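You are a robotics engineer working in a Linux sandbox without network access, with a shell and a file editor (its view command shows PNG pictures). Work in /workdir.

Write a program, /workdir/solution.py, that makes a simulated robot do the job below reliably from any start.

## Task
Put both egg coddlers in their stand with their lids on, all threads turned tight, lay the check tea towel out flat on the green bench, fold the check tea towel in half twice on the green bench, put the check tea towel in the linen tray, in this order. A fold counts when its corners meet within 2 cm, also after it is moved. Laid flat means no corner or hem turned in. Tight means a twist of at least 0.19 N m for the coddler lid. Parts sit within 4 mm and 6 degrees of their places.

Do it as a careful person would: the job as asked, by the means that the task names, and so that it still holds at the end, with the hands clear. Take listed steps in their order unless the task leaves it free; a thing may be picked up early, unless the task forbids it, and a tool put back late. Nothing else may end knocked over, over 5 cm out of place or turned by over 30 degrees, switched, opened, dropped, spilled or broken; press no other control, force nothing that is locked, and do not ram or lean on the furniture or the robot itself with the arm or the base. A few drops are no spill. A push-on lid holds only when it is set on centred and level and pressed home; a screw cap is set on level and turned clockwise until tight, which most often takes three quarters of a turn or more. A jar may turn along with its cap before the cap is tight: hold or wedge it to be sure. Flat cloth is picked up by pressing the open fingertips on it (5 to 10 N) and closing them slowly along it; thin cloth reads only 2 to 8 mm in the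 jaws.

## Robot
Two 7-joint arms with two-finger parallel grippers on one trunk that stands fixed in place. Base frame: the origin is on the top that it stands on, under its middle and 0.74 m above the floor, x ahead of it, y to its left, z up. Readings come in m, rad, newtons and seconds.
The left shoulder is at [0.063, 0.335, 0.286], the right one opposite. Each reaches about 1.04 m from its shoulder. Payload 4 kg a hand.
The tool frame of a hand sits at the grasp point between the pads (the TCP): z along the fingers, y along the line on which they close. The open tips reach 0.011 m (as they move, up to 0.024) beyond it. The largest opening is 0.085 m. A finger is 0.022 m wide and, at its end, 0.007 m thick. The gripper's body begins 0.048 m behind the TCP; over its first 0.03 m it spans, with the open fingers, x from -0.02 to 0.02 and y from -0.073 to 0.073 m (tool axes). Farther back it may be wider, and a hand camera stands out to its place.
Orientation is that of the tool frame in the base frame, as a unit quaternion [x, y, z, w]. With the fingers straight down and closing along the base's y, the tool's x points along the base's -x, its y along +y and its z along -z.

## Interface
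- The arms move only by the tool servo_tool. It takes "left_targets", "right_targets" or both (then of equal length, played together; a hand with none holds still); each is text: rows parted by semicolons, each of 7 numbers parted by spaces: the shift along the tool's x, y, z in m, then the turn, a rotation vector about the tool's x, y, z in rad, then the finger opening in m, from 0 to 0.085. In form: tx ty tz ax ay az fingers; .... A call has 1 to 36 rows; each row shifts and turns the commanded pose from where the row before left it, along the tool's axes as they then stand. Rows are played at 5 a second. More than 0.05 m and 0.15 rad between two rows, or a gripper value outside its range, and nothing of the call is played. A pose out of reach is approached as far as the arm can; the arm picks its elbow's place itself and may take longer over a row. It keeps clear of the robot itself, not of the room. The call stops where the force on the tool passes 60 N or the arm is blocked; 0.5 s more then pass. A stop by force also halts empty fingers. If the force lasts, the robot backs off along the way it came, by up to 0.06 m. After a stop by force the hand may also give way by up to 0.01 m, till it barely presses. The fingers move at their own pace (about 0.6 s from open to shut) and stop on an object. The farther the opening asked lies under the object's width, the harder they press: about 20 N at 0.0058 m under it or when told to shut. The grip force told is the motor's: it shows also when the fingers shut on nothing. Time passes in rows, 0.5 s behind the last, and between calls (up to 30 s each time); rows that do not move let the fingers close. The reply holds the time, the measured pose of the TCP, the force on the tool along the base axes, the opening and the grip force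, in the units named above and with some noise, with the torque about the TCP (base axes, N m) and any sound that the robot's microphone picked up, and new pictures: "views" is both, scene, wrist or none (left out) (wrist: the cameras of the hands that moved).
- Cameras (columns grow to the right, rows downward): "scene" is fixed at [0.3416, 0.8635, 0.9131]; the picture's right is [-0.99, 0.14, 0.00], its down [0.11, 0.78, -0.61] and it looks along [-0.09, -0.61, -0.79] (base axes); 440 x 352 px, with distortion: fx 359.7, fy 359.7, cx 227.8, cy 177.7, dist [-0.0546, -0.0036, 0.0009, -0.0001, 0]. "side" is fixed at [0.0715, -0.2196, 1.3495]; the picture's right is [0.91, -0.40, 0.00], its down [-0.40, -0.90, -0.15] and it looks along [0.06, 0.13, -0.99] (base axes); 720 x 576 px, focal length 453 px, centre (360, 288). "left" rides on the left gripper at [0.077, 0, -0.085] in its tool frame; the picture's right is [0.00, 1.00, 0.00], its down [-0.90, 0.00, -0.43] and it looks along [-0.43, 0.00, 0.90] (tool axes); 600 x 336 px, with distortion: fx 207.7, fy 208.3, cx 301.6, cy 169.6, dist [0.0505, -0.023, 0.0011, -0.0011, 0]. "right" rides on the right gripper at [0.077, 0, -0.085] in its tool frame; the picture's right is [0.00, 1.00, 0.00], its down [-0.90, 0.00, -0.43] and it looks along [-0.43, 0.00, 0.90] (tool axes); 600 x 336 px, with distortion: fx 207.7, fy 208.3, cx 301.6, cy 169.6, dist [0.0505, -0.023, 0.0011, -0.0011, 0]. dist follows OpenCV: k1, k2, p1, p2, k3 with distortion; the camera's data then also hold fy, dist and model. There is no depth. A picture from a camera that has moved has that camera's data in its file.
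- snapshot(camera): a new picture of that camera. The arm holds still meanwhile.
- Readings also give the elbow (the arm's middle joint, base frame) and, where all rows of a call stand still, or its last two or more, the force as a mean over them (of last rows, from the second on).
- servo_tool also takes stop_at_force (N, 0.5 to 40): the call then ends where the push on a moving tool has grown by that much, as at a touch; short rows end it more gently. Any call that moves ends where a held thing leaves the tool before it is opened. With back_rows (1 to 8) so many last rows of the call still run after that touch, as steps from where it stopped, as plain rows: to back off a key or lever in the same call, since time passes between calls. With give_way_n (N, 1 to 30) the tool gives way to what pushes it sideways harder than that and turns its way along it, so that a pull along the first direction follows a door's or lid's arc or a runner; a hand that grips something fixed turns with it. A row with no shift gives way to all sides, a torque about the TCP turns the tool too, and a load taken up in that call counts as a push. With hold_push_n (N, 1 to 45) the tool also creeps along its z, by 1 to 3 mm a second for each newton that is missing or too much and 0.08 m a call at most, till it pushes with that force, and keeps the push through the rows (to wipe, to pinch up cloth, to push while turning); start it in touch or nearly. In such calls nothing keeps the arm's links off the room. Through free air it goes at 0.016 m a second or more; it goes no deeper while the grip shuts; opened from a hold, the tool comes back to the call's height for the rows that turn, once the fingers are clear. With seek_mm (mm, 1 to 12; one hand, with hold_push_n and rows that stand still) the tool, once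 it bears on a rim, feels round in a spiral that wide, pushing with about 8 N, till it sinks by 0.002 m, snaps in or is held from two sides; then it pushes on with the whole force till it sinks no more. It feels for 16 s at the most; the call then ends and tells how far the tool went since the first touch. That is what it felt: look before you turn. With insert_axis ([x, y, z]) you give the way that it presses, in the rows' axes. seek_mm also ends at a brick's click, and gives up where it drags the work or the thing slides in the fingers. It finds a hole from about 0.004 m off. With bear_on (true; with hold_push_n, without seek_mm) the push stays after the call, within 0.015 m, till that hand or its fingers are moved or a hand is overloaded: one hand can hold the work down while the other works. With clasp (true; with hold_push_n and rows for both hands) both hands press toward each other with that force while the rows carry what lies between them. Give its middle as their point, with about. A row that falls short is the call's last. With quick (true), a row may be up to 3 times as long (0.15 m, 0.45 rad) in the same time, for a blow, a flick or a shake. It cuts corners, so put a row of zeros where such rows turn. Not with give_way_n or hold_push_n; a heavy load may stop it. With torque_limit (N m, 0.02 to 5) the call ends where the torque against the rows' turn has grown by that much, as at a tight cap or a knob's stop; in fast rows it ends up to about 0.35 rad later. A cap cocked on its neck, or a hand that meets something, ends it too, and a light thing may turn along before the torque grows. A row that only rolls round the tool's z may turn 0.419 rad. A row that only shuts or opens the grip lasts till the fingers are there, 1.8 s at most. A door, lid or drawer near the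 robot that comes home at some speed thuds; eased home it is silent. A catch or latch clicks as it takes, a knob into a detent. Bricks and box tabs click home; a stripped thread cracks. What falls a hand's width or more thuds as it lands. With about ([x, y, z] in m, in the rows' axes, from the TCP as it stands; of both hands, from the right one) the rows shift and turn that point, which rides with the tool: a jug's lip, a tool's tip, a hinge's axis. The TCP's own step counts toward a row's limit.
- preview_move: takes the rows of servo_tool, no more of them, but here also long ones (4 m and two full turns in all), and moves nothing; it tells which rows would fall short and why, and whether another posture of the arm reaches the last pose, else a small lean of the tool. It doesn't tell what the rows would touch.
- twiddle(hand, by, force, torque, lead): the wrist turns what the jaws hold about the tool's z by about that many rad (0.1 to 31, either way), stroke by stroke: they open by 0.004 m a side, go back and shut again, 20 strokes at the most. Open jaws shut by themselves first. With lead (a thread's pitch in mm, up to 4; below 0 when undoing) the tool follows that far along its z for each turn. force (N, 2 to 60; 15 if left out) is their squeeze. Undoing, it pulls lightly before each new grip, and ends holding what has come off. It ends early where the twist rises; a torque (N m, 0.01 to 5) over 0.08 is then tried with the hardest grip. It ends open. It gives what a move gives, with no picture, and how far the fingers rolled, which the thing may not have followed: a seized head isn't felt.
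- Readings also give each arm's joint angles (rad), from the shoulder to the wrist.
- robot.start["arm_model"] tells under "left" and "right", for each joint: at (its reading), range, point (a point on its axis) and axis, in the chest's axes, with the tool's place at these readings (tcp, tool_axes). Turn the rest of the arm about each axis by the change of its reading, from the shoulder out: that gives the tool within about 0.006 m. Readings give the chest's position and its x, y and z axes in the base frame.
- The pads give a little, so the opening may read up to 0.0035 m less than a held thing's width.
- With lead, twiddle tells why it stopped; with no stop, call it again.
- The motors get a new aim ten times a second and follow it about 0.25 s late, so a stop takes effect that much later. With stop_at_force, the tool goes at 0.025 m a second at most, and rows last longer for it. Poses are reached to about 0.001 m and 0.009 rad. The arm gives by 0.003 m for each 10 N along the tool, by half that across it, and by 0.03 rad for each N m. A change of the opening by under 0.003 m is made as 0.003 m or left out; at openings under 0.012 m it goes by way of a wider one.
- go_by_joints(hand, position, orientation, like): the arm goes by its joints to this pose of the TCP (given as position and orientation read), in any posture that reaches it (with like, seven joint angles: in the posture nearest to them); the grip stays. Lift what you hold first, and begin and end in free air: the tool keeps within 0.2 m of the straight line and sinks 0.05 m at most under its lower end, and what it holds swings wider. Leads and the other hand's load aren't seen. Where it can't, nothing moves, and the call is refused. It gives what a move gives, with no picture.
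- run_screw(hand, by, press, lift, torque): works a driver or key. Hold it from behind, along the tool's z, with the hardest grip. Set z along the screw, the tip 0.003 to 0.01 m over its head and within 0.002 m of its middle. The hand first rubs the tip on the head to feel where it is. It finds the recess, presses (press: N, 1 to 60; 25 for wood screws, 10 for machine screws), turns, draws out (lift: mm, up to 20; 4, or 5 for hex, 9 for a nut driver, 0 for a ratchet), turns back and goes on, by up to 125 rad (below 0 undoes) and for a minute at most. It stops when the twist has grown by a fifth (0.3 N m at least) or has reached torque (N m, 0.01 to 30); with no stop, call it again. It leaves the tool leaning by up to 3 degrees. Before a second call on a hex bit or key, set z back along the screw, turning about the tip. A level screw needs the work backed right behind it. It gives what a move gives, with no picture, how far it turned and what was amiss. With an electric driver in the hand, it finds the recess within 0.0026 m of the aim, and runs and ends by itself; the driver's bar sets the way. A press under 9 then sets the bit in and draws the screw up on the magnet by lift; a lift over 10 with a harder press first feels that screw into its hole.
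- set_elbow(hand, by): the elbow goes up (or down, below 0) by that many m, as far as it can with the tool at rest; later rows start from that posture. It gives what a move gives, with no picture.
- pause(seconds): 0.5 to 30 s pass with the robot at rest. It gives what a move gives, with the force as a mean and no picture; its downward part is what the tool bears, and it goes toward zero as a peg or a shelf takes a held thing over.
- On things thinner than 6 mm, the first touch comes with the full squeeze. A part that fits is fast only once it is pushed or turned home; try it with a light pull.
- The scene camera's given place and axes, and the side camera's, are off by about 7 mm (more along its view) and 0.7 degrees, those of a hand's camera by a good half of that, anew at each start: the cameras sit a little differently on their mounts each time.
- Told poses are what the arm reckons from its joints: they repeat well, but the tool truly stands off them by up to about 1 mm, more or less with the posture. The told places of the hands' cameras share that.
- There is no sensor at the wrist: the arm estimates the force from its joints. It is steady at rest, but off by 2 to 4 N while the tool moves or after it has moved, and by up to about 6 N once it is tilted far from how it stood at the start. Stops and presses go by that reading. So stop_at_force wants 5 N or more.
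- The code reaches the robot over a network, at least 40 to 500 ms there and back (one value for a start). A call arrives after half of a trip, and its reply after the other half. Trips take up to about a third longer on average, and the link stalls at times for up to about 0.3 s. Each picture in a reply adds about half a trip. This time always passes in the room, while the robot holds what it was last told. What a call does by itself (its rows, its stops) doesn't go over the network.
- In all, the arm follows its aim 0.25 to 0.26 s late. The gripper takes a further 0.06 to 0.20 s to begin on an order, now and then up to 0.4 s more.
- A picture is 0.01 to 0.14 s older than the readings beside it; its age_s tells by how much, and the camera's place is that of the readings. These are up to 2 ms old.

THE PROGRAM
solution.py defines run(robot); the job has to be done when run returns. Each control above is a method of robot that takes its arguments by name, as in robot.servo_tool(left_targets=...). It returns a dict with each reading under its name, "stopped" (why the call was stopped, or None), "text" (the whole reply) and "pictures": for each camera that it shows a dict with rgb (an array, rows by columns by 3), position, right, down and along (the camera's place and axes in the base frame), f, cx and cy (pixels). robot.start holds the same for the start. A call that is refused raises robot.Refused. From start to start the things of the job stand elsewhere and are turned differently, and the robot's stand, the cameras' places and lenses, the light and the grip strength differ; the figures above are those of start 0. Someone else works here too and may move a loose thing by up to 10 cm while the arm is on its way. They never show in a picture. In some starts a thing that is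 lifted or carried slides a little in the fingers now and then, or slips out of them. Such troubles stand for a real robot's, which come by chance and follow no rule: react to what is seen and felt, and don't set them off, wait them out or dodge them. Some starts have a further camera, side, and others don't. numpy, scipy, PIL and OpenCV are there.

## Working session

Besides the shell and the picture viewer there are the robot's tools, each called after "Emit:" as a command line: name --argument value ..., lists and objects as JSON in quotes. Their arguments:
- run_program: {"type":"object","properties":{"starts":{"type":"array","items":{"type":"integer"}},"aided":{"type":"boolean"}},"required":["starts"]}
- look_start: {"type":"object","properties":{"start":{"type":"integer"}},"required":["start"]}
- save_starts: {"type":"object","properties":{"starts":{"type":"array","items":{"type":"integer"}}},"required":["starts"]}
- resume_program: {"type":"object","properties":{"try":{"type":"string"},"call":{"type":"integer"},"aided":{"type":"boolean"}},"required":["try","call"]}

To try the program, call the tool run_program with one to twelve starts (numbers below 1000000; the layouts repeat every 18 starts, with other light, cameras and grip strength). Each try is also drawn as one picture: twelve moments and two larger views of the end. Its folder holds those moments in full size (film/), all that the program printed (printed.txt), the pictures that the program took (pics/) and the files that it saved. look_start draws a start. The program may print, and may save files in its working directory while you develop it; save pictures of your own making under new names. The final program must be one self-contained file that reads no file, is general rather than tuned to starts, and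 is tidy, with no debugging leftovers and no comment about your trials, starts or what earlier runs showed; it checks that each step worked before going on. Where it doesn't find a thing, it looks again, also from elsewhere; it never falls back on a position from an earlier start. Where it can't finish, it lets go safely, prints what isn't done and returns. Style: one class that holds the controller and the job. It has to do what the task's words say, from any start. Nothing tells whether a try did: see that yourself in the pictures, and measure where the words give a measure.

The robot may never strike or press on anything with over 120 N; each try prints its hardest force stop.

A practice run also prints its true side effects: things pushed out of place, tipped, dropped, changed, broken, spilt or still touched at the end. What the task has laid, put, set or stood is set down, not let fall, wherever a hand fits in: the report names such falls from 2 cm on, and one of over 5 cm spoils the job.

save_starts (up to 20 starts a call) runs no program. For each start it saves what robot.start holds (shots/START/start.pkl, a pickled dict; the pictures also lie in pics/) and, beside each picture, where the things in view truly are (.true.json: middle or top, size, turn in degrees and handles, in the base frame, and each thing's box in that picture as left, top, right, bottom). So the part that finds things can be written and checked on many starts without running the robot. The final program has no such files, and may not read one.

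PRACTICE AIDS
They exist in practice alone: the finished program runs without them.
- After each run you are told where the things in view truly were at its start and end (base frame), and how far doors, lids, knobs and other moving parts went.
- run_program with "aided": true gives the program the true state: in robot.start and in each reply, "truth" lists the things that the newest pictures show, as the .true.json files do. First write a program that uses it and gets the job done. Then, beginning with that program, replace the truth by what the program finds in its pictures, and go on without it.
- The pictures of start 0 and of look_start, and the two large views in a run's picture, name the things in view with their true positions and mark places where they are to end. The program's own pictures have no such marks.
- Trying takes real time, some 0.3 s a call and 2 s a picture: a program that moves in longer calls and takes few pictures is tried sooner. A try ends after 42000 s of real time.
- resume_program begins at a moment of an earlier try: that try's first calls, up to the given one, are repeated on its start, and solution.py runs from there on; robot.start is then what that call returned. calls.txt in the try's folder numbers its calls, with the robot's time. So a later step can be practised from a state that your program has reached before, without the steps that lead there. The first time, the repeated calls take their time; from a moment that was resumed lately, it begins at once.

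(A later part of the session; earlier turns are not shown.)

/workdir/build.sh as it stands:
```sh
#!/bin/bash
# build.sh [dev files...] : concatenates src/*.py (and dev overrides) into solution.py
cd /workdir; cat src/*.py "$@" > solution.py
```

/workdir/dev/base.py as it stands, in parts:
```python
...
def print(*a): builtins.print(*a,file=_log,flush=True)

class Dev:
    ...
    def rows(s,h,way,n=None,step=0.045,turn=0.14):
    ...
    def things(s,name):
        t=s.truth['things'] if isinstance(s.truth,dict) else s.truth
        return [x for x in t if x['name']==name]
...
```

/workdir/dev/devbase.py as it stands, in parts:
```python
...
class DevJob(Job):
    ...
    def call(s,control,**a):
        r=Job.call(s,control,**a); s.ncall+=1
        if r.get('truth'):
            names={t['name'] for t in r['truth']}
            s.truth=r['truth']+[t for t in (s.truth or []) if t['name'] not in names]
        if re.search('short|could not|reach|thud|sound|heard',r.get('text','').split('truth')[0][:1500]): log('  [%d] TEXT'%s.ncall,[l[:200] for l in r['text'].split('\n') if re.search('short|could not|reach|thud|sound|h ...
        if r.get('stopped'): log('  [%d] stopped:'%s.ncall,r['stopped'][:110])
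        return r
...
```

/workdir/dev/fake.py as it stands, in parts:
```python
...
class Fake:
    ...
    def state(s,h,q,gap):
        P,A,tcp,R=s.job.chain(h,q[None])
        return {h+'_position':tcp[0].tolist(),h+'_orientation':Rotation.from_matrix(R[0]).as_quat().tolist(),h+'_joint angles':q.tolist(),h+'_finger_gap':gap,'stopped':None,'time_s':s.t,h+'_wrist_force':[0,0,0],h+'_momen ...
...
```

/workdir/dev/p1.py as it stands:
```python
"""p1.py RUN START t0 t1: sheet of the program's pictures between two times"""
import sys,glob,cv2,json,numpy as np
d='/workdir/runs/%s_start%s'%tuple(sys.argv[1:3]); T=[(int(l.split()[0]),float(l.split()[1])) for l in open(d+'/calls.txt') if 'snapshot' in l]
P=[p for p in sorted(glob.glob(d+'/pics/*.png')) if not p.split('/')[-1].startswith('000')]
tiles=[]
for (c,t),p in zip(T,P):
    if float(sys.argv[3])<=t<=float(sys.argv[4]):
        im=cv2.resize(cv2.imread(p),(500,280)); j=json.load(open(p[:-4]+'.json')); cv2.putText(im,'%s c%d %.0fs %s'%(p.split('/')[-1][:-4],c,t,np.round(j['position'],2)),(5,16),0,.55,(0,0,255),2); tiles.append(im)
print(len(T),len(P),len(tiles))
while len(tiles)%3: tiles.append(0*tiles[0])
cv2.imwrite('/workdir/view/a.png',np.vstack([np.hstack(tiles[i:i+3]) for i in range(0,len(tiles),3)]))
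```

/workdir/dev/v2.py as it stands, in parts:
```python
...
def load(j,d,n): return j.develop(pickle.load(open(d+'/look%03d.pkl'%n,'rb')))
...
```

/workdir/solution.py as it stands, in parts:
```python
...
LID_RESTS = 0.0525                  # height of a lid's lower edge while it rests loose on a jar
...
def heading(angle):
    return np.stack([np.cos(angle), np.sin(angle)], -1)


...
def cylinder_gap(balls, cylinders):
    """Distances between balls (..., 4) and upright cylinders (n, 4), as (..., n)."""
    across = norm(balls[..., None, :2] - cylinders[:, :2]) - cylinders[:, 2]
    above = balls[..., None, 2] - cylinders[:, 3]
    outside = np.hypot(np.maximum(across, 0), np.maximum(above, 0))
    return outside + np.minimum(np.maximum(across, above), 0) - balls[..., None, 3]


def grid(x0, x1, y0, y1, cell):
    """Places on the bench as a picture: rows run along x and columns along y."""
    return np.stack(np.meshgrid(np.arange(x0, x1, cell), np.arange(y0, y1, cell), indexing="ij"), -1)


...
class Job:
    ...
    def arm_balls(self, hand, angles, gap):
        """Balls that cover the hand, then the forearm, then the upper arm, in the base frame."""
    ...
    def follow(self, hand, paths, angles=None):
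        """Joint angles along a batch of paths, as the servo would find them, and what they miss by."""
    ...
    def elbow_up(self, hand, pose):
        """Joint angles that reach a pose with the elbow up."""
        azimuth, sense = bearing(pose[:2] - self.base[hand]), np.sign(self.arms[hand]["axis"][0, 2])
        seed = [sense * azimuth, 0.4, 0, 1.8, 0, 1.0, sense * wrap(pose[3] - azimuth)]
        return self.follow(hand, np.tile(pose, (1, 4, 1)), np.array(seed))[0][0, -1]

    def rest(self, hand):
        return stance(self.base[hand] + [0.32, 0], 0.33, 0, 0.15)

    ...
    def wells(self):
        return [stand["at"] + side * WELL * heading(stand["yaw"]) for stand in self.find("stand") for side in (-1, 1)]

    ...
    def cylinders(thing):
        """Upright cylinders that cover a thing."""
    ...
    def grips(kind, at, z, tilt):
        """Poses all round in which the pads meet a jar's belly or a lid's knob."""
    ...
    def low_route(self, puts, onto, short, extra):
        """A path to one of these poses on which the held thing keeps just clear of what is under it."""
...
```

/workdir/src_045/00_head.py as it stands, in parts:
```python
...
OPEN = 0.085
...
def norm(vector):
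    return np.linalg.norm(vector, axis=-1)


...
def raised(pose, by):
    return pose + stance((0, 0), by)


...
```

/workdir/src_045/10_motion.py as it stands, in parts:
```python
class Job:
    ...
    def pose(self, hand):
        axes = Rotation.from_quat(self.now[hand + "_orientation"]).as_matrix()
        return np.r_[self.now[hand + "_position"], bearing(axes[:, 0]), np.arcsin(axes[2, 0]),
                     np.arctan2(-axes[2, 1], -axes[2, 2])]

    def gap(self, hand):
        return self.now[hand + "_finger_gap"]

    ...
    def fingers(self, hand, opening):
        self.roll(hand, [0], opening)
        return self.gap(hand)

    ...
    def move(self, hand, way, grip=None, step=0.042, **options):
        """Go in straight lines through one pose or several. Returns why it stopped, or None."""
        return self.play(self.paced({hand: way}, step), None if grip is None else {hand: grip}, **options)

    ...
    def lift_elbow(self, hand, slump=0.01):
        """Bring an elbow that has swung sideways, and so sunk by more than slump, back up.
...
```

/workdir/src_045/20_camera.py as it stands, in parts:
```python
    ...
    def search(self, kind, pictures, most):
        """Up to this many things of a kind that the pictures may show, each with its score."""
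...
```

```bash
cd /workdir; cat dev/t1.py; cat dev/fake.py; cat dev/layouts.py | head -30; grep -n "def do_towel" -A45 src/50_towel.py; grep -n "def view_towel\|def see_towel" -A25 src/*.py
```

```text
exec(open('/workdir/dev/fake.py').read())
sys.path.insert(0,'/workdir/dev')
KIND={'egg coddler':'jar','coddler lid':'lid','coddler stand':'stand','dry tray':'tray'}
class T(DevJob):
    def main(s): s.get_ready(); s.do_coddlers()
    def note(s,*a): pass
    def locate(s,thing,pic,*a):
        if not s.taken: s.expect=GRIPS[thing['kind']][0]; s.info.append('%s:%.2f'%(thing['kind'][0],s.pose('left')[4]))
    def look(s,*a): s.nl=getattr(s,'nl',0)+1; return dict(seen=np.zeros((9,9),np.float32))
    def fit(s,*a): return 0
    def project(s,*a): return np.zeros((3,2),np.float32)
    def calibrate(s,p): s.info.append('cal%d'%len(p)); return True
    def measure_bench(s,p):
        b=s.true('green bench')[0]['top']; s.bench=dict(back=b[0]-.34,front=b[0]+.34,right=b[1]-.59,left=b[1]+.59)
    def cloth_map(s,p,places): return norm(places-s.true('check tea towel')[0]['centre'][:2])<0.12
    def sort_out(s,p):
        s.info.append('sv%d'%len(p))
        if s.things: return
        places = grid(-0.3, 0.7, -0.8, 0.9, 0.008); s.cloth=places[s.cloth_map(0,places)]
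        for t in s.truth:
            if t['name'] in KIND: s.things.append(dict(kind=KIND[t['name']],at=np.array((t.get('centre') or t['top'])[:2]),z=0.0,yaw=np.radians(t['yaw']+90)))
    def screw_stroke(s,*a): Job.screw_stroke(s,*a); return 0.088
    def set_down(s,p): s.move("left",p); return True
    def low_route(s,*a):
        r=Job.low_route(s,*a)
        if r is not None: s.info.append("[%.0f %d %.2f]"%(1000*a[2],1000*a[3],r[:,2].max()))
        return r
    def put_back(s): raise RuntimeError('fail')
    def unwind(s,h,p): s.info.append('U'); Job.unwind(s,h,p)
    def lift_elbow(s,h,slump=0.01):
        if slump<0.01: s.info.append('F')
        Job.lift_elbow(s,h,slump)
for n in (map(int,sys.argv[1:]) if sys.argv[1:] else range(18)):
    r=Fake(n); j=r.job=T(r); j.info=[]; t0=time.time()
    try: j.main(); res='ok'
    except RuntimeError as e: res=str(e)
    builtins.print(n,res,'sim %.0f cpu %.0f'%(r.t,time.time()-t0),' '.join(j.info).replace(':0.00','').replace(':-0.00',''),flush=True)
"""Kinematic stand-in for the robot, to test planning offline."""
import sys,pickle,json,os,time
sys.path.insert(0,'/workdir/dev')
from layouts import layout
os.makedirs('/tmp/fake',exist_ok=True); os.chdir('/tmp/fake')
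exec(open('/workdir/solution.py').read())
class Fake:
    class Refused(Exception): pass
    def __init__(s,n):
        s.start=pickle.load(open(f'/workdir/shots/{n}/start.pkl','rb'))
        s.start['truth']=[dict(t,name=k) for k,v in layout(n).items() for t in v]
        s.job=None; s.t=0
    def state(s,h,q,gap):
        P,A,tcp,R=s.job.chain(h,q[None])
        return {h+'_position':tcp[0].tolist(),h+'_orientation':Rotation.from_matrix(R[0]).as_quat().tolist(),h+'_joint angles':q.tolist(),h+'_finger_gap':gap,'stopped':None,'time_s':s.t,h+'_wrist_force':[0,0,0],h+'_moment':[0,0,0]}
    def servo_tool(s,**kw):
        out={}
        for h in HANDS:
            if h+'_targets' not in kw: continue
            rows=np.array([r.split() for r in kw[h+'_targets'].split(';')],float); assert len(rows)<=36
            p=np.array(s.job.now[h+'_position']); R=Rotation.from_quat(s.job.now[h+'_orientation']); path=[]
            for r in rows:
                assert norm(r[:3])<=0.05 and (norm(r[3:6])<=0.15 or (norm(r[:5])<1e-6 and abs(r[5])<0.419)),r
                p=p+R.apply(r[:3]); R=R*Rotation.from_rotvec(r[3:6]); a=R.as_matrix()
                path.append(np.r_[p,bearing(a[:,0]),np.arcsin(a[2,0]),np.arctan2(-a[2,1],-a[2,2])])
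            q=s.job.follow(h,np.array(path)[None])[0][0,-1]
            g=rows[-1,6] or getattr(s.job,'expect',0.002)
            out.update(s.state(h,q,g))
        s.t+=len(rows)*0.2+0.8; out['time_s']=s.t
        return out
    def go_by_joints(s,hand,position,orientation,like):
        a=Rotation.from_quat(orientation).as_matrix(); yaw=np.arctan2(a[0,1],-a[1,1])
        p=np.r_[position,bearing(a[:,0]),np.arcsin(a[2,0]),np.arctan2(-a[2,1],-a[2,2])]; s.t+=9
        return s.state(hand,s.job.follow(hand,np.tile(p,(1,8,1)),np.array(like))[0][0,-1],s.job.gap(hand))
    def set_elbow(s,hand,by):
        q=np.array(s.job.now[hand+'_joint angles']); p=s.job.pose(hand); s.t+=3
        for _ in range(30):
            c=np.tile(q,(3,1)); c[:,2]+=[-0.1,0,0.1]; c=s.job.follow(hand,np.tile(p,(3,1,1)),c)[0][:,-1]
            q=c[np.argmax(s.job.chain(hand,c)[0][:,3,2])]
        return s.state(hand,q,s.job.gap(hand))
    def snapshot(s,camera): s.t+=0.5; return {'pictures':{camera:{}}}
import inspect,re,textwrap
_src=open('/workdir/solution.py').read(); _a=_src.index('    def slack('); _b=_src.index('    def routes(')
NAMES=['joint','elbow','miss','fixed','own','wall','bench','things','other']; WHY=[]
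def _why(hand,rooms,course):
    names=NAMES if len(rooms)==9 else NAMES[:7]+NAMES[8:]
    out=[]
    for i in range(rooms.shape[1]):
        k,t=np.unravel_index(np.argmin(rooms[:,i]),rooms[:,i].shape); out.append('%s@%d/%d %.3f'%(names[k],t,rooms.shape[2],rooms[k,i,t])+(str(course[i,t].round(1)) if k==0 else ''))
    WHY.append((hand,out))
exec(textwrap.dedent(_src[_a:_b]).replace('    return np.min(rooms, axis=(0, 2))','    _why(hand,rooms,course); return np.min(rooms, axis=(0, 2))')); Job.slack=slack
import json, glob, numpy as np
def layout(s):
    th={}
    for f in sorted(glob.glob(f'/workdir/shots/{s}/pics/*.true.json')):
        for t in json.load(open(f))['things']:
            t.pop('box',None); th.setdefault(t['name'],[])
            if t not in th[t['name']]: th[t['name']].append(t)
    if 'green bench' not in th: th['green bench']=[{'top':[0.235,0.0,0]}]
    return th
407:    def do_towel(self):
408-        troubles = 0
409-        for _ in range(90):
410-            try:
411-                if not self.towel_step():
412-                    return
413-            except TROUBLES as trouble:
414-                print(f"Trying again: {trouble}.")
415-                self.put_cloth_down()
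416-                troubles += 1
417-                if troubles % 3 == 0:
418-                    self.folds, self.lane_clear = None, False
419-        raise RuntimeError("the towel keeps going wrong")
420-
421-    def return_tray(self):
422-        if self.tray_home:
423-            self.slide_tray(self.tray_home["at"], self.tray_home["yaw"])
424-
src/50_towel.py:15:    def see_towel(self, height):
src/50_towel.py-16-        """Map the towel from above the work or, if it does not show there, from further aside."""
src/50_towel.py-17-        for aside in (0, -0.1, 0.1):
src/50_towel.py-18-            with suppress(RuntimeError):
src/50_towel.py-19-                self.view(height, aside)
src/50_towel.py-20-                if len(self.cloth):
src/50_towel.py-21-                    return
src/50_towel.py-22-        raise RuntimeError("the towel cannot be seen")
src/50_towel.py-23-
src/50_towel.py-24-    def see_tray(self):
src/50_towel.py-25-        for height in (0.43, 0.3):
src/50_towel.py-26-            for tray in sorted(self.search("tray", self.view(height), 2), key=lambda tray: -tray["score"]):
src/50_towel.py-27-                if tray["score"] > (0.43 if height > 0.35 else 0.36):
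src/50_towel.py-28-                    self.things = self.settled + [tray]
src/50_towel.py-29-                    return tray
src/50_towel.py-30-        raise RuntimeError("the tray cannot be found")
src/50_towel.py-31-
src/50_towel.py-32-    def plan_slide(self, tray, at, turn):
src/50_towel.py-33-        """The route to a grip on the tray's wall, and the path on which the hand then slides it."""
src/50_towel.py-34-        states = np.vstack([np.r_[tray["at"], 0], np.r_[(tray["at"] + at) / 2, turn / 2], np.r_[at, turn]])
src/50_towel.py-35-        states[1, 0] = max(states[1, 0], min(states[:, 0].max(), 0.29))
src/50_towel.py-36-        states = np.vstack([states[0], blend(states[:-1], states[1:], 4).reshape(-1, 3)])
src/50_towel.py-37-        yaws = tray["yaw"] + states[:, 2]
src/50_towel.py-38-        for tilt in (0, -0.25, 0.25, -0.5, 0.5):
src/50_towel.py-39-            slides = []
src/50_towel.py-40-            for quarter in range(4):
```

```bash
cd /workdir; python3 - <<'E'
import json,glob,numpy as np
np.set_printoptions(precision=4,suppress=True)
for st,ids in (('1046',None),('1047',None)):
    d='runs/045_start'+st
    T=[(int(l.split()[0]),float(l.split()[1])) for l in open(d+'/calls.txt') if 'snapshot' in l]
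    P=[p for p in sorted(glob.glob(d+'/pics/*.png')) if not p.split('/')[-1].startswith('000')]
    for (c,t),p in zip(T,P):
        if (st=='1046' and 200<t<275) or (st=='1047' and (225<t<262 or 380<t<424)):
            j=json.load(open(p[:-4]+'.json')); r,dn,al=[np.array(j[k]) for k in('right','down','along')]
            y=r; z=-0.43*dn+0.903*al; z/=np.linalg.norm(z); x=np.cross(y,z)
            tcp=np.array(j['position'])-0.077*x+0.085*z
            print(st,c,t,p[-13:],'tcp',tcp,'yaw %.2f tilt %.2f'%(np.arctan2(x[1],x[0]),np.arcsin(x[2])))
E
ls runs/045_start1046 | head; cat runs/045_start1046/pics/153_left.json
```

```text
1046 97 200.5 /121_left.png tcp [0.3875 0.2636 0.1604] yaw -1.57 tilt -0.00
1046 102 211.5 /127_left.png tcp [0.3084 0.5059 0.1227] yaw -1.82 tilt -0.00
1046 109 221.9 /134_left.png tcp [0.1817 0.1873 0.121 ] yaw -0.79 tilt -0.31
1046 120 240.4 /147_left.png tcp [0.1607 0.4372 0.115 ] yaw 0.79 tilt -0.44
1046 125 254.2 /153_left.png tcp [0.108  0.0404 0.1127] yaw 0.00 tilt -0.45
1046 130 268.9 159_right.png tcp [ 0.3793 -0.3784  0.3291] yaw 0.00 tilt 0.15
1047 106 232.6 /133_left.png tcp [0.4266 0.0829 0.1618] yaw -1.83 tilt -0.30
1047 111 243.7 /139_left.png tcp [0.1994 0.2753 0.1247] yaw -1.05 tilt -0.30
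1047 119 259.2 /148_left.png tcp [0.3085 0.3305 0.1188] yaw -2.88 tilt -0.00
1047 181 386.4 /217_left.png tcp [0.3624 0.3377 0.1599] yaw -1.31 tilt -0.00
1047 186 396.7 /222_left.png tcp [0.293  0.174  0.1218] yaw -2.88 tilt 0.00
1047 201 423.0 /239_left.png tcp [0.3082 0.0802 0.4294] yaw 0.00 tilt 0.17
1047 202 423.5 240_right.png tcp [ 0.3105 -0.2     0.4294] yaw -0.00 tilt 0.17
calls.txt
film
film.png
pics
printed.txt
solution.py
{"position": [0.2144, 0.0403, 0.1554], "right": [0.0004, -1.0, -0.0027], "down": [-0.6237, -0.0025, 0.7817], "along": [-0.7817, 0.0013, -0.6237], "f": 207.7, "cx": 301.6, "cy": 169.6, "fy": 208.3, "dist": [0.0505, -0.023, 0.0011, -0.0011, 0], "model": "radial", "age_s": 0.089}
```

```bash
cd /workdir; cat > dev/q1.py <<'E'

class Experiment(DevJob):
    def show(s,tag):
        s.call('snapshot',camera='scene'); s.call('snapshot',camera='left')
        builtins.print(tag,s.pose('left'),'gap',s.gap('left'),'q',s.now['left_joint angles'],[(t['name'][:9],t.get('centre'),t.get('tilt')) for t in s.truth if 'coddler' in t['name']])
    def main(s):
        s.grip['left']=0
        s.show('held')
        s.fingers("left", min(s.gap("left") + 0.014, OPEN)); s.show('open')
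        s.move("left", raised(s.pose("left"), 0.06)); s.show('raised')
        s.lift_elbow('left',0.07); s.show('elbow')
E
./build.sh dev/devbase.py dev/q1.py; sed -n 1,14p src/50_towel.py
```

```text
    # ------------------------------------------------------------------ the tray

    def view(self, height, aside=0.0):
        """Pictures from both hands above the work, with the towel mapped from them."""
        middle = np.clip(self.lane, -0.06, 0.06) + aside
        x = 0.31 if height > 0.35 else max(0.31, self.bench["front"] - 0.2)
        self.travel_both({hand: stance((x, middle + side * 0.14), height, 0, 0.17)
                          for hand, side in zip(HANDS, (1, -1))}, 0.042)
        pictures = [self.look(hand) for hand in HANDS]
        for picture in pictures:
            self.hide(picture, self.settled)
        self.map_towel(pictures)
        return pictures
```

Emit:
resume_program --try "045_start1047" --call 196 --aided true

```text
start 1047: the program ran to its end; ended at 420 s after 11 calls; force stops 0; side effects: none; picture: runs/046_start1047/film.png
truly, at the start (base frame, m): coddler stand middle [0.233, 0.194, 0.01], turned -174.0 degrees; egg coddler middle [0.306, 0.331, 0.029], turned 108.0 degrees; egg coddler middle [0.43, 0.091, 0.029], turned -15.0 degrees; coddler lid middle [0.303, 0.452, 0.018], turned -150.0 degrees; coddler lid middle [0.397, 0.296, 0.018], turned 34.0 degrees; check tea towel middle [0.267, -0.042, 0.018], its own corners [[0.324, 0.052, 0.013], [0.251, 0.08, 0.001], [0.256, 0.006, 0.039], [0.321, -0.195, 0.001]], 26% lying open; green bench top [0.185, -0.05, 0.0], turned 90.0 degrees; dry tray top [0.335, -0.372, 0.006], turned 68.0 degrees
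truly, at the end (base frame, m): coddler stand middle [0.233, 0.193, 0.01], turned -174.0 degrees; egg coddler middle [0.336, 0.208, 0.027], turned 122.0 degrees; egg coddler middle [0.229, 0.229, 0.041], turned 178.0 degrees; coddler lid middle [0.368, 0.228, 0.029], turned 118.0 degrees; coddler lid middle [0.229, 0.229, 0.079], turned -39.0 degrees; check tea towel middle [0.267, -0.042, 0.018], its own corners [[0.324, 0.052, 0.013], [0.251, 0.08, 0.001], [0.256, 0.006, 0.039], [0.321, -0.195, 0.001]], 26% lying open; green bench top [0.185, -0.05, 0.0], turned 90.0 degrees; dry tray top [0.335, -0.372, 0.006], turned 68.0 degrees; linen tray middle [0.335, -0.372, 0.015], turned 68.0 degrees
held [ 0.2406  0.1579  0.1097 -2.8787 -0.0003 -0.002 ] gap 0.0228 q [0.237, 0.3, -0.627, 2.388, 0.349, 0.536, 1.735] [('coddler s', [0.233, 0.193, 0.01], 0), ('egg coddl', [0.274, 0.169, 0.047], 34), ('egg coddl', [0.229, 0.229, 0.041], 0), ('coddler l', [0.254, 0.163, 0.078], 34), ('coddler l', [0.229, 0.229, 0.079], 0)]
open [ 0.2398  0.159   0.1075 -2.881  -0.     -0.    ] gap 0.0363 q [0.243, 0.305, -0.62, 2.396, 0.358, 0.522, 1.726] [('coddler s', [0.233, 0.193, 0.01], 0), ('egg coddl', [0.337, 0.207, 0.028], 87), ('egg coddl', [0.229, 0.229, 0.041], 0), ('coddler l', [0.369, 0.226, 0.029], 87), ('coddler l', [0.229, 0.229, 0.079], 0)]
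raised [ 0.24    0.159   0.1673 -2.8787 -0.0017  0.0022] gap 0.0363 q [0.058, 0.127, -0.756, 2.292, 0.127, 0.759, 1.979] [('coddler s', [0.233, 0.193, 0.01], 0), ('egg coddl', [0.336, 0.208, 0.027], 88), ('egg coddl', [0.229, 0.229, 0.041], 0), ('coddler l', [0.368, 0.228, 0.029], 88), ('coddler l', [0.229, 0.229, 0.079], 0)]
elbow [ 0.2404  0.1591  0.1674 -2.8787  0.0003  0.002 ] gap 0.0363 q [0.721, 0.077, -0.033, 2.307, 0.003, 0.756, 2.124] [('coddler s', [0.233, 0.193, 0.01], 0), ('egg coddl', [0.336, 0.208, 0.027], 88), ('egg coddl', [0.229, 0.229, 0.041], 0), ('coddler l', [0.368, 0.228, 0.029], 88), ('coddler l', [0.229, 0.229, 0.079], 0)]
```

```bash
cd /workdir; cp final_045.py solution.py
```

```text
(no output)
```

```bash
cd /workdir
cat > dev/q2.py <<'E'
import json,glob,numpy as np,cv2,pickle
np.set_printoptions(precision=3,suppress=True)
out=[]
for d in sorted(glob.glob('/workdir/runs/045_start*')):
    T=[(int(l.split()[0]),float(l.split()[1])) for l in open(d+'/calls.txt') if 'snapshot' in l]
    P=[p for p in sorted(glob.glob(d+'/pics/*.png')) if not p.split('/')[-1].startswith('000')]
    L=[l.split() for l in open(d+'/calls.txt')]
    for (c,t),p in zip(T,P):
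        if 'left' not in p or t>700: continue
        j=json.load(open(p[:-4]+'.json')); r,dn,al=[np.array(j[k]) for k in('right','down','along')]
        y=r; z=-0.43*dn+0.903*al; z/=np.linalg.norm(z); x=np.cross(y,z)
        tcp=np.array(j['position'])-0.077*x+0.085*z
        im=cv2.imread(p)
        if tcp[2]<0.2 and im[300:,255:275].mean()<70 and im[300:,330:350].mean()<70:
            tile=cv2.resize(im[110:290,220:380],None,fx=1.5,fy=1.5); cv2.putText(tile,'%s c%d t%.2f z%.3f'%(d[-4:],c,np.arcsin(x[2]),tcp[2]),(2,14),0,.5,(0,0,255),2); out.append(tile)
print(len(out))
while len(out)%8: out.append(0*out[0])
cv2.imwrite('/workdir/view/a.png',np.vstack([np.hstack(out[i:i+8]) for i in range(0,len(out),8)]))
E
python3 dev/q2.py; ls runs/044_start1027 | head -5; ls -d runs/04[0-4]_* | wc -l; ls runs/040_start1008 | head -3;  ls runs/039_start252 | head -3
```

```text
41
calls.txt
film
film.png
log.txt
look001.pkl
60
calls.txt
film.png
log.txt
calls.txt
film.png
log.txt
```

View /workdir/view/a.png

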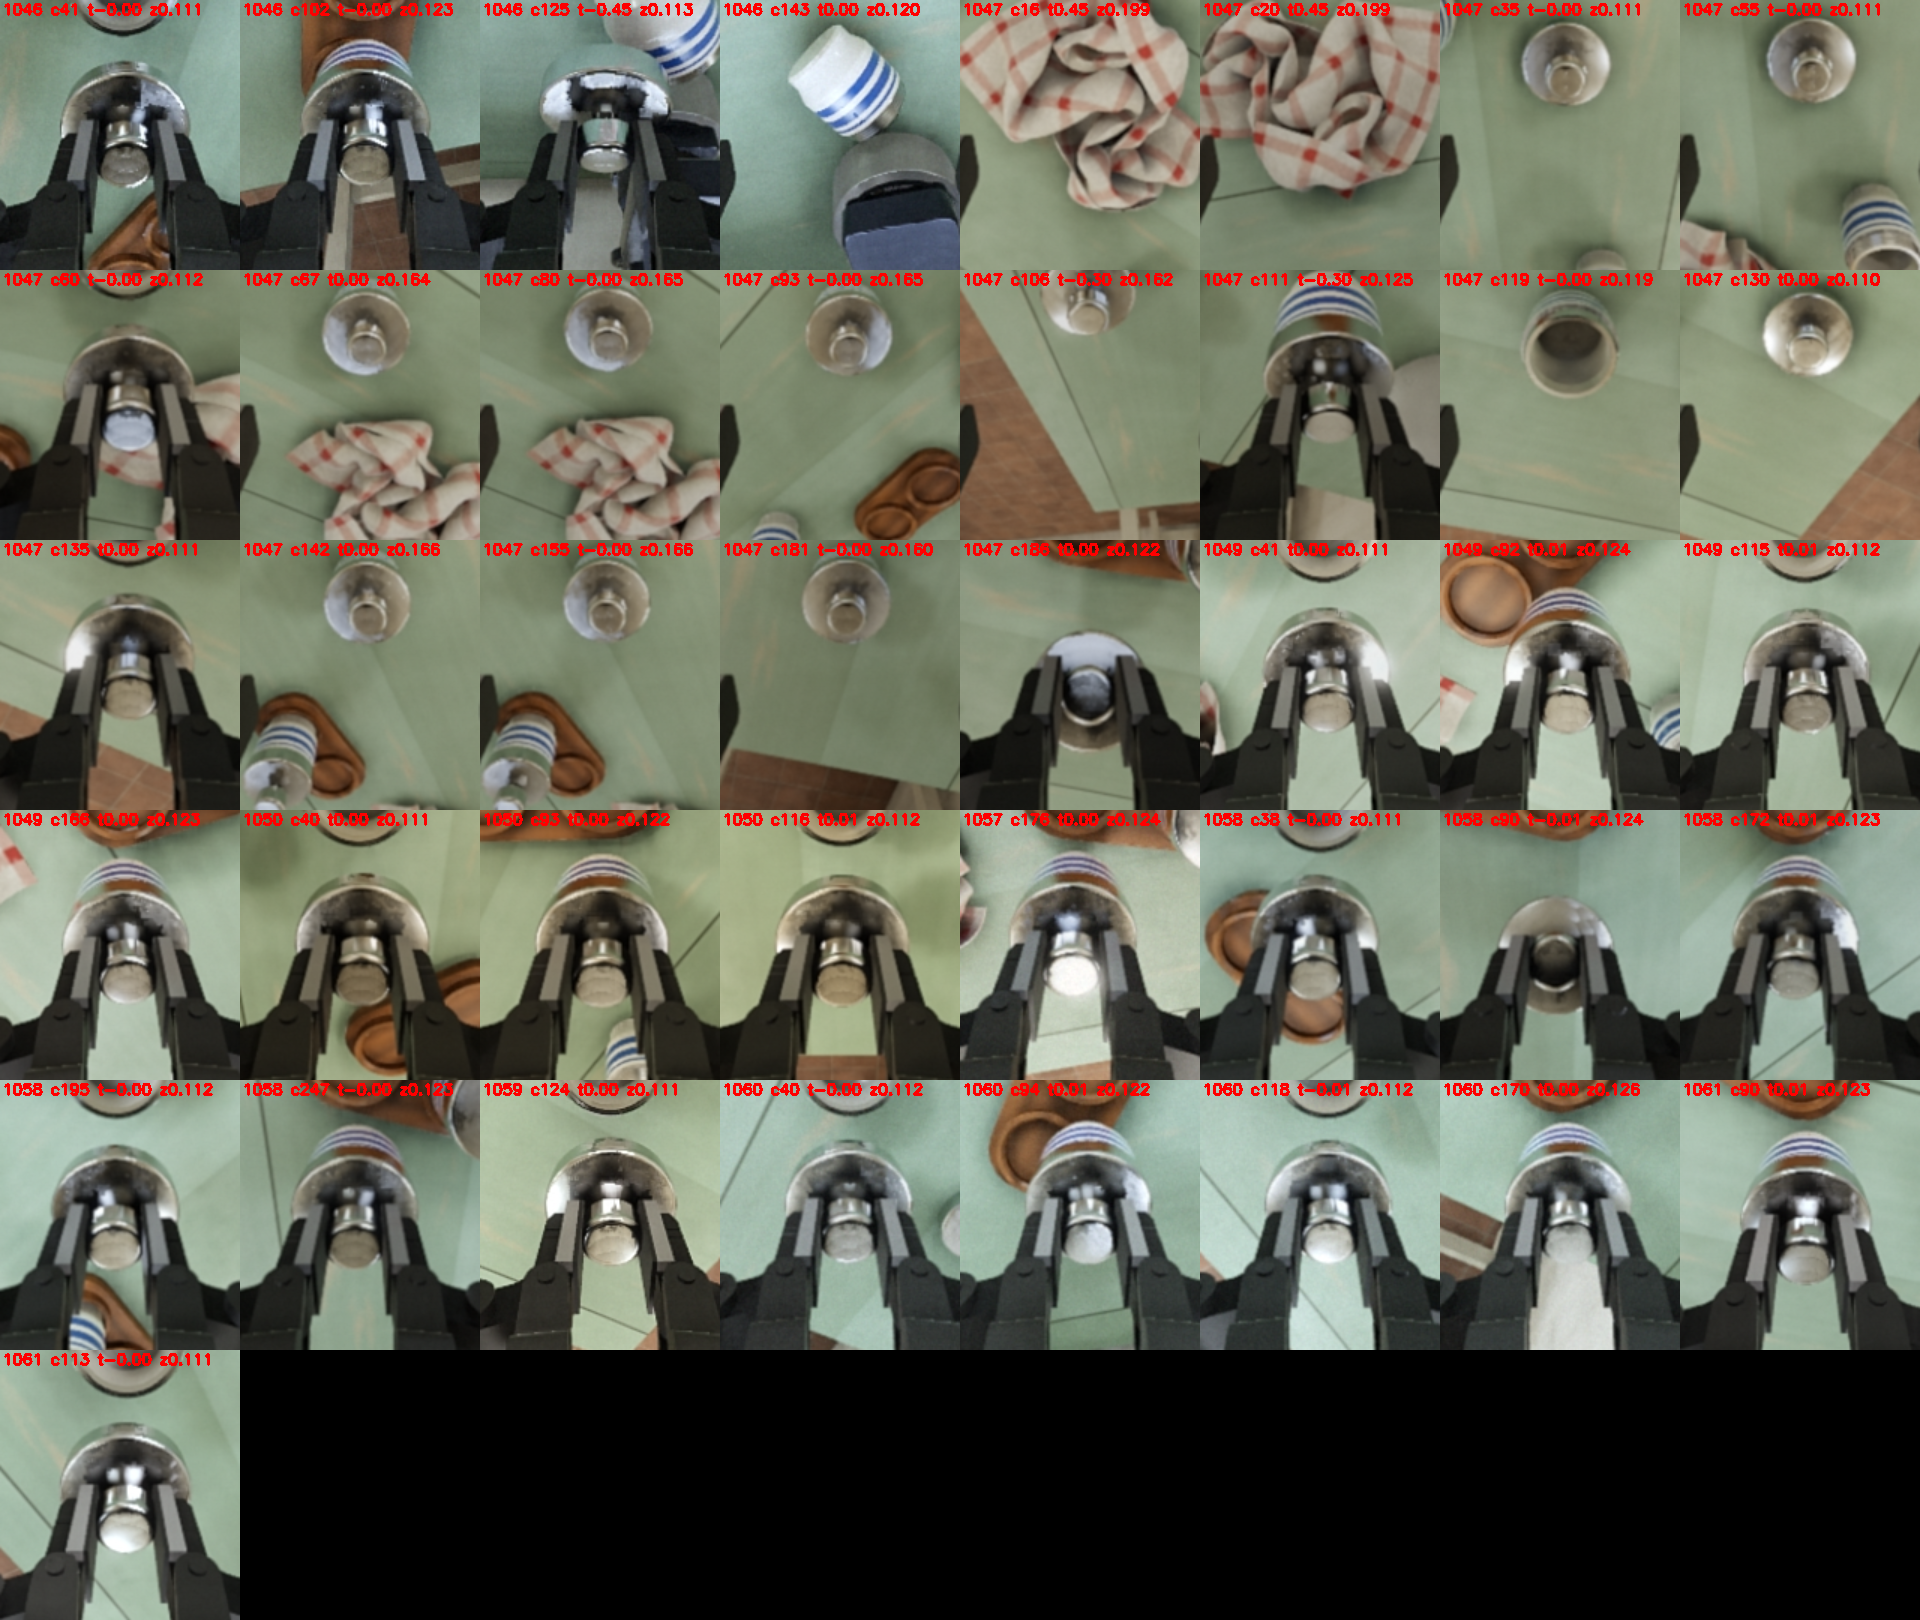

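```bash
cd /workdir; python3 - <<'E'
import glob,re
n=0;rows=[]
for f in sorted(glob.glob('runs/03[5-9]_*/log.txt')+glob.glob('runs/04[0-4]_*/log.txt')):
    for l in open(f):
        m=re.search(r'set down (\S+) narrowed (\S+) \[\s*(\S+)\s+(\S+)\s+(\S+)\s+(\S+)\s+(\S+)',l)
        if m:
            high,nar,z=float(m[1]),float(m[2]),float(m[5]); g=float(re.search(r'gap (\S+)',l)[1])
            kind='jar' if g>.04 else 'lid' if z-high<0.098 else 'cod'
            t=re.search(r'jar \[.*?\] (\d+) lid \[.*?\] tilt (\d+)',l)
            rows.append((f[5:-8],l.split()[0],kind,high,nar,t and t[1],t and t[2]))
import collections
print(collections.Counter(r[2] for r in rows))
for r in rows:
    if r[2]!='lid' and (r[4]>.0003 or r[3]>.0025 or (r[5] and int(r[5])>3)): print(r)
print()
for r in rows:
    if r[2]=='lid' and (r[4]>.0003 or r[3]>.0025 or (r[6] and int(r[6])>3)): print(r)
E
grep -h "slipped\|does not go" runs/03[5-9]_*/log.txt runs/04[0-4]_*/log.txt | sort | uniq -c; grep -c . runs/045_*/printed.txt; cat runs/045_start1058/printed.txt; sed -n 84,125p runs/045_start1058/calls.txt | tr '\n' ';'; python3 dev/p1.py 045 1058 165 300
```

```text
Counter({'cod': 53, 'lid': 52, 'jar': 26})
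('040_start1021', '[116]', 'jar', -0.0001, 0.0008, None, None)
('040_start1023', '[41]', 'jar', 0.0003, 0.0004, None, None)
('040_start1023', '[180]', 'cod', 0.0136, 0.0017, None, None)
('040_start1023', '[183]', 'cod', 0.0145, 0.0017, None, None)
('040_start1023', '[186]', 'cod', 0.0132, 0.0017, None, None)
('040_start1023', '[189]', 'cod', 0.0144, 0.0017, None, None)
('040_start1023', '[192]', 'cod', 0.0145, 0.0017, None, None)
('044_start1030', '[111]', 'jar', 0.0005, 0.0005, None, None)
('044_start1035', '[129]', 'jar', 0.006, 0.0004, None, None)
('044_start1037', '[116]', 'jar', 0.0, 0.0004, None, None)

('040_start1010', '[121]', 'lid', 0.0065, 0.0012, None, None)
('040_start1016', '[44]', 'lid', 0.0038, 0.0, None, None)
('044_start1033', '[116]', 'lid', 0.0003, 0.0004, None, None)
('044_start1035', '[57]', 'lid', 0.0089, 0.0, None, None)
('044_start1035', '[60]', 'lid', 0.0092, 0.0, None, None)
('044_start1035', '[63]', 'lid', 0.0086, 0.0, None, None)
('044_start1037', '[54]', 'lid', -0.0013, 0.0004, None, None)
      1 PRINT Trying again: the coddler slipped out of the fingers.
      1 PRINT Trying again: the jar slipped out of the fingers.
      1 PRINT Trying again: the lid slipped out of the fingers.
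runs/045_start1044/printed.txt:0
runs/045_start1046/printed.txt:11
runs/045_start1047/printed.txt:1
runs/045_start1049/printed.txt:0
runs/045_start1050/printed.txt:0
runs/045_start1057/printed.txt:0
runs/045_start1058/printed.txt:2
runs/045_start1059/printed.txt:0
runs/045_start1060/printed.txt:0
runs/045_start1061/printed.txt:0
Trying again: the coddler is not where it was.
Trying again: the hands were held up.
84 180.3 s servo_tool;85 180.4 s snapshot;86 182.0 s servo_tool;87 184.0 s servo_tool;88 185.8 s servo_tool;89 189.9 s servo_tool;90 190.0 s snapshot;91 191.7 s servo_tool;92 192.6 s servo_tool;93 193.8 s servo_tool;94 195.4 s servo_tool;95 196.3 s servo_tool;96 197.8 s servo_tool;97 199.5 s servo_tool;98 200.4 s servo_tool;99 201.9 s servo_tool;100 203.5 s servo_tool;101 204.4 s servo_tool;102 206.0 s servo_tool;103 207.6 s servo_tool;104 208.5 s servo_tool;105 210.0 s servo_tool;106 211.7 s servo_tool;107 215.6 s servo_tool;108 217.0 s servo_tool;109 218.1 s servo_tool;110 219.1 s servo_tool;111 220.9 s servo_tool;112 221.0 s snapshot;113 222.1 s servo_tool;114 222.9 s servo_tool;115 223.1 s snapshot;116 226.5 s servo_tool;117 226.6 s snapshot;118 229.8 s servo_tool;119 230.0 s snapshot;120 233.1 s servo_tool;121 233.3 s snapshot;122 237.4 s go_by_joints;123 239.4 s servo_tool;124 239.6 s snapshot;125 247.1 s go_by_joints;80 80 10
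```

View /workdir/view/a.png

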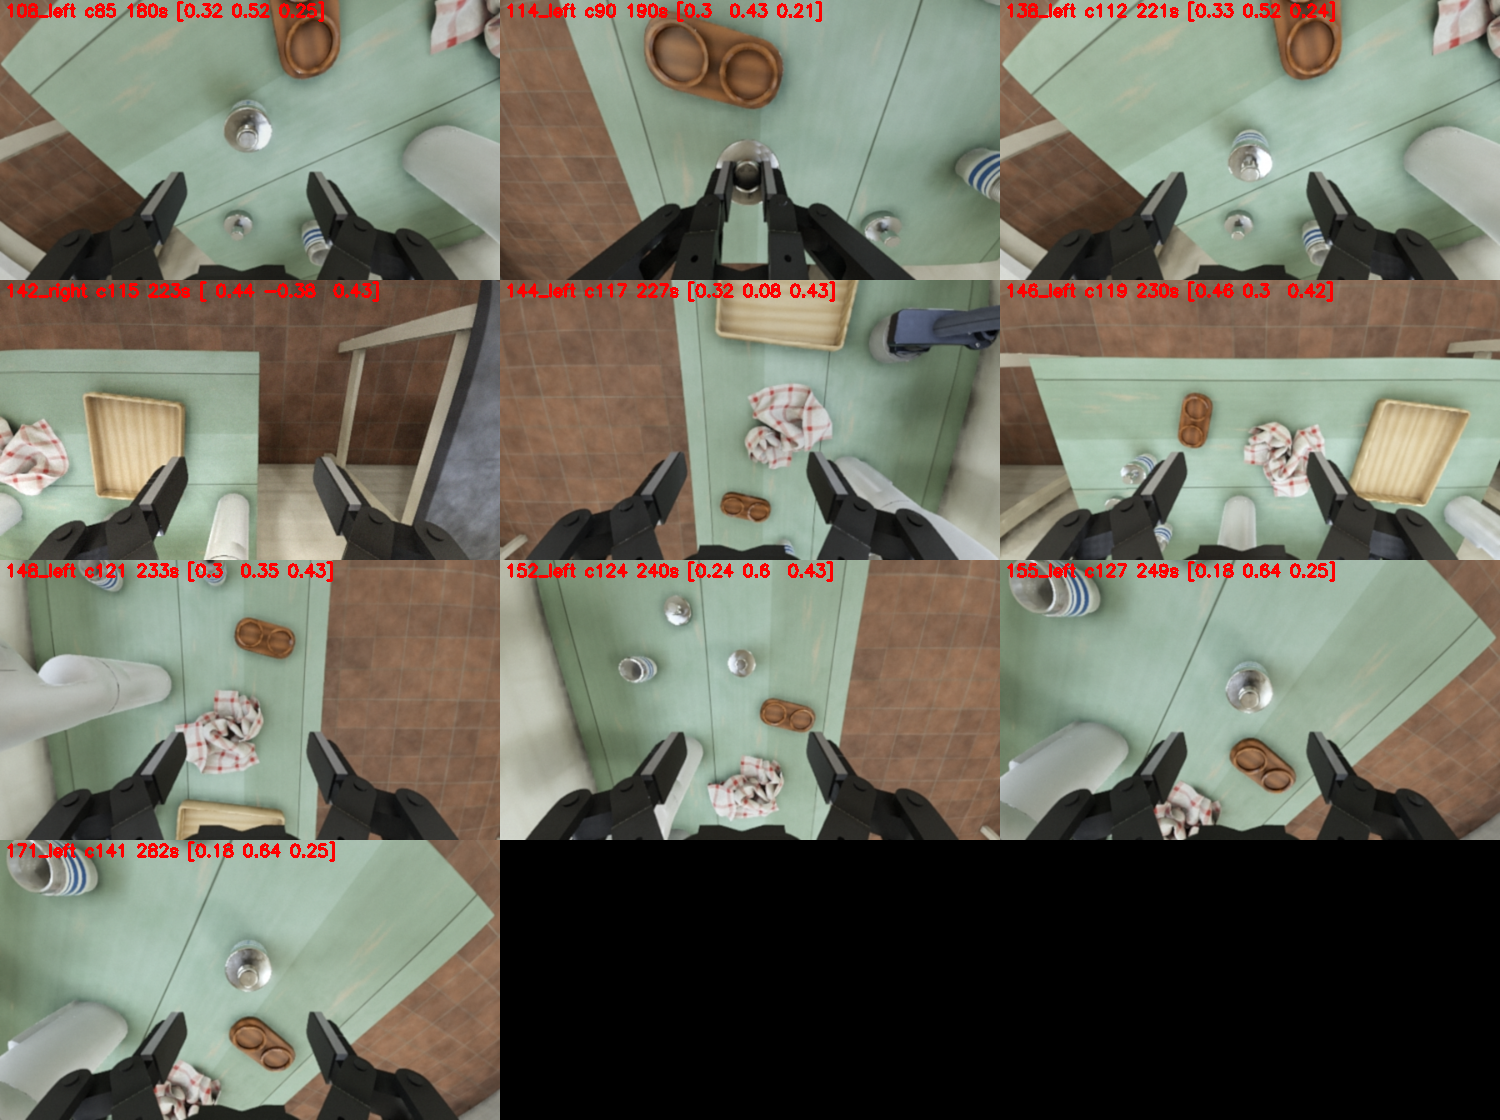

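```bash
cd /workdir; ./build.sh dev/devbase.py; cat > dev/q3.py <<'E'
exec(open('/workdir/dev/fake.py').read())
r=Fake(2); j=r.job=DevJob(r)
for t in r.start['truth']: builtins.print(t['name'],t.get('centre') or t['top'],t.get('yaw'))
T=lambda n:[t for t in r.start['truth'] if t['name']==n]
b=T('green bench')[0]['top']; j.bench=dict(back=b[0]-.34,front=b[0]+.34,right=b[1]-.59,left=b[1]+.59)
places = grid(-0.3, 0.7, -0.8, 0.9, 0.008); j.cloth=places[norm(places-T('check tea towel')[0]['centre'][:2])<0.1]
st=T('coddler stand')[0]
stand=dict(kind='stand',at=np.array(st['centre'][:2]),z=0,yaw=np.radians(st['yaw']+90))
jar=dict(kind='jar',at=np.array([.1606,.04]),z=0,yaw=0)
here=np.array([.1607,.4372,.045,.79,-.45,0]); lid=dict(kind='lid',at=here[:2]-.0074*heading(.79),z=0,yaw=0)
j.things=[stand,jar,lid]; j.things.append(dict(kind='coddler',at=min(j.wells(),key=lambda w:norm(w-j.base['left'])),z=.012,yaw=0))
for h,p in (('left',here),('right',j.rest('right'))): j.now.update(r.state(h,j.elbow_up(h,p),.0236))
j.taken=lid,here,.0236
puts=j.grips('lid',jar['at'],LID_RESTS,-.45)
for opt in ((.06,0),(0,0),(.06,.03)):
    path=j.low_route(puts,jar,*opt)
    if path is None: builtins.print(opt,None); continue
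    q=j.follow('left',path[None])[0][0]; balls=j.arm_balls('left',q,.038)
    g=cylinder_gap(balls,np.array(j.cylinders(jar)))[...,0]
    for p,gg,qq in zip(path,g,q): builtins.print(p,'%.3f'%gg.min(),gg.argmin(),'d %.3f'%norm(p[:2]-jar['at']),qq.round(1))
    break
E
python3 dev/q3.py; cp final_045.py solution.py; python3 - <<'E'
import cv2,numpy as np,glob
d='/workdir/runs/045_start1046/'
print(sorted(x.split('/')[-1] for x in glob.glob(d+'film/*')))
a=[cv2.imread(d+'pics/%s_left.png'%n) for n in ('134','147','153')]
cv2.imwrite('/workdir/view/a.png',cv2.resize(np.vstack(a),None,fx=1.7,fy=1.7))
E
```

```text
coddler stand [0.307, 0.481, 0.01] -20.0
egg coddler [0.391, 0.266, 0.029] -140.0
egg coddler [0.18, 0.189, 0.029] 110.0
coddler lid [0.157, 0.433, 0.018] 180.0
coddler lid [0.469, 0.365, 0.018] -25.0
check tea towel [0.323, 0.003, 0.02] None
green bench [0.185, 0.0, 0.0] 90.0
dry tray [0.289, -0.333, 0.006] 91.0
[ 0.1607  0.4372  0.0517  0.79   -0.45   -0.    ] 0.315 26 d 0.397 [-0.8  0.6 -0.   2.4  0.   0.6 -0. ]
[ 0.1872  0.4324  0.0517  0.757  -0.45   -0.    ] 0.315 26 d 0.393 [-0.8  0.6 -0.   2.3  0.   0.7 -0.1]
[ 0.2145  0.4224  0.0608  0.724  -0.45   -0.    ] 0.315 26 d 0.386 [-0.7  0.6 -0.1  2.3 -0.   0.7 -0.1]
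[ 0.2414  0.4067  0.0767  0.691  -0.45   -0.    ] 0.315 26 d 0.375 [-0.6  0.5 -0.1  2.2 -0.   0.8 -0.2]
[ 0.2666  0.3851  0.0767  0.6579 -0.45   -0.    ] 0.308 0 d 0.361 [-0.5  0.6 -0.1  2.2 -0.1  0.8 -0.2]
[ 0.2885  0.358   0.057   0.6249 -0.45   -0.    ] 0.291 0 d 0.343 [-0.4  0.6 -0.2  2.2 -0.1  0.8 -0.3]
[ 0.3057  0.3257  0.0517  0.5919 -0.45   -0.    ] 0.269 0 d 0.320 [-0.3  0.7 -0.2  2.1 -0.1  0.8 -0.3]
[ 0.3169  0.2895  0.0517  0.5589 -0.45   -0.    ] 0.244 0 d 0.294 [-0.2  0.7 -0.2  2.1 -0.1  0.8 -0.4]
[ 0.3211  0.2505  0.0517  0.5259 -0.45   -0.    ] 0.215 0 d 0.265 [-0.1  0.7 -0.2  2.1 -0.1  0.8 -0.5]
[ 0.3177  0.2104  0.0517  0.4929 -0.45   -0.    ] 0.184 0 d 0.232 [-0.   0.7 -0.3  2.1 -0.2  0.8 -0.5]
[ 0.3063  0.1709  0.0517  0.4599 -0.45   -0.    ] 0.149 0 d 0.196 [ 0.1  0.7 -0.3  2.1 -0.2  0.7 -0.6]
[ 0.2873  0.1336  0.0894  0.4269 -0.45   -0.    ] 0.113 0 d 0.157 [ 0.1  0.6 -0.3  2.1 -0.2  0.8 -0.7]
[ 0.2612  0.1002  0.1167  0.3938 -0.45   -0.    ] 0.085 0 d 0.117 [ 0.2  0.5 -0.4  2.1 -0.2  0.9 -0.8]
[ 0.229   0.072   0.1167  0.3608 -0.45   -0.    ] 0.053 0 d 0.076 [ 0.3  0.5 -0.4  2.1 -0.3  0.8 -0.8]
[ 0.1921  0.0499  0.1147  0.3278 -0.45   -0.    ] 0.034 1 d 0.033 [ 0.4  0.5 -0.4  2.1 -0.3  0.8 -0.9]
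[ 0.1519  0.0347  0.1147  0.2948 -0.45   -0.    ] 0.033 1 d 0.010 [ 0.5  0.5 -0.5  2.2 -0.3  0.7 -1. ]
[ 0.1098  0.0264  0.1147  0.2618 -0.45    0.    ] 0.047 0 d 0.053 [ 0.6  0.5 -0.5  2.2 -0.3  0.6 -1. ]
[ 0.1291  0.0316  0.1147  0.2618 -0.45    0.    ] 0.037 0 d 0.033 [ 0.6  0.5 -0.5  2.2 -0.3  0.7 -1. ]
[ 0.1484  0.0367  0.1147  0.2618 -0.45    0.    ] 0.034 0 d 0.013 [ 0.5  0.5 -0.5  2.2 -0.3  0.7 -1. ]
[ 0.1677  0.0419  0.1147  0.2618 -0.45    0.    ] 0.033 1 d 0.007 [ 0.5  0.5 -0.5  2.1 -0.3  0.8 -0.9]
[ 0.1677  0.0419  0.1085  0.2618 -0.45    0.    ] 0.027 1 d 0.007 [ 0.5  0.5 -0.5  2.1 -0.3  0.7 -0.9]
[ 0.1677  0.0419  0.1024  0.2618 -0.45    0.    ] 0.021 1 d 0.007 [ 0.5  0.5 -0.5  2.1 -0.3  0.7 -0.9]
[ 0.1677  0.0419  0.0962  0.2618 -0.45    0.    ] 0.015 1 d 0.007 [ 0.5  0.6 -0.5  2.1 -0.3  0.7 -0.9]
['00_0s.png', '01_28s.png', '02_53s.png', '03_83s.png', '04_112s.png', '05_139s.png', '06_181s.png', '07_211s.png', '08_268s.png', '09_340s.png', '10_409s.png', '11_506s.png']
```

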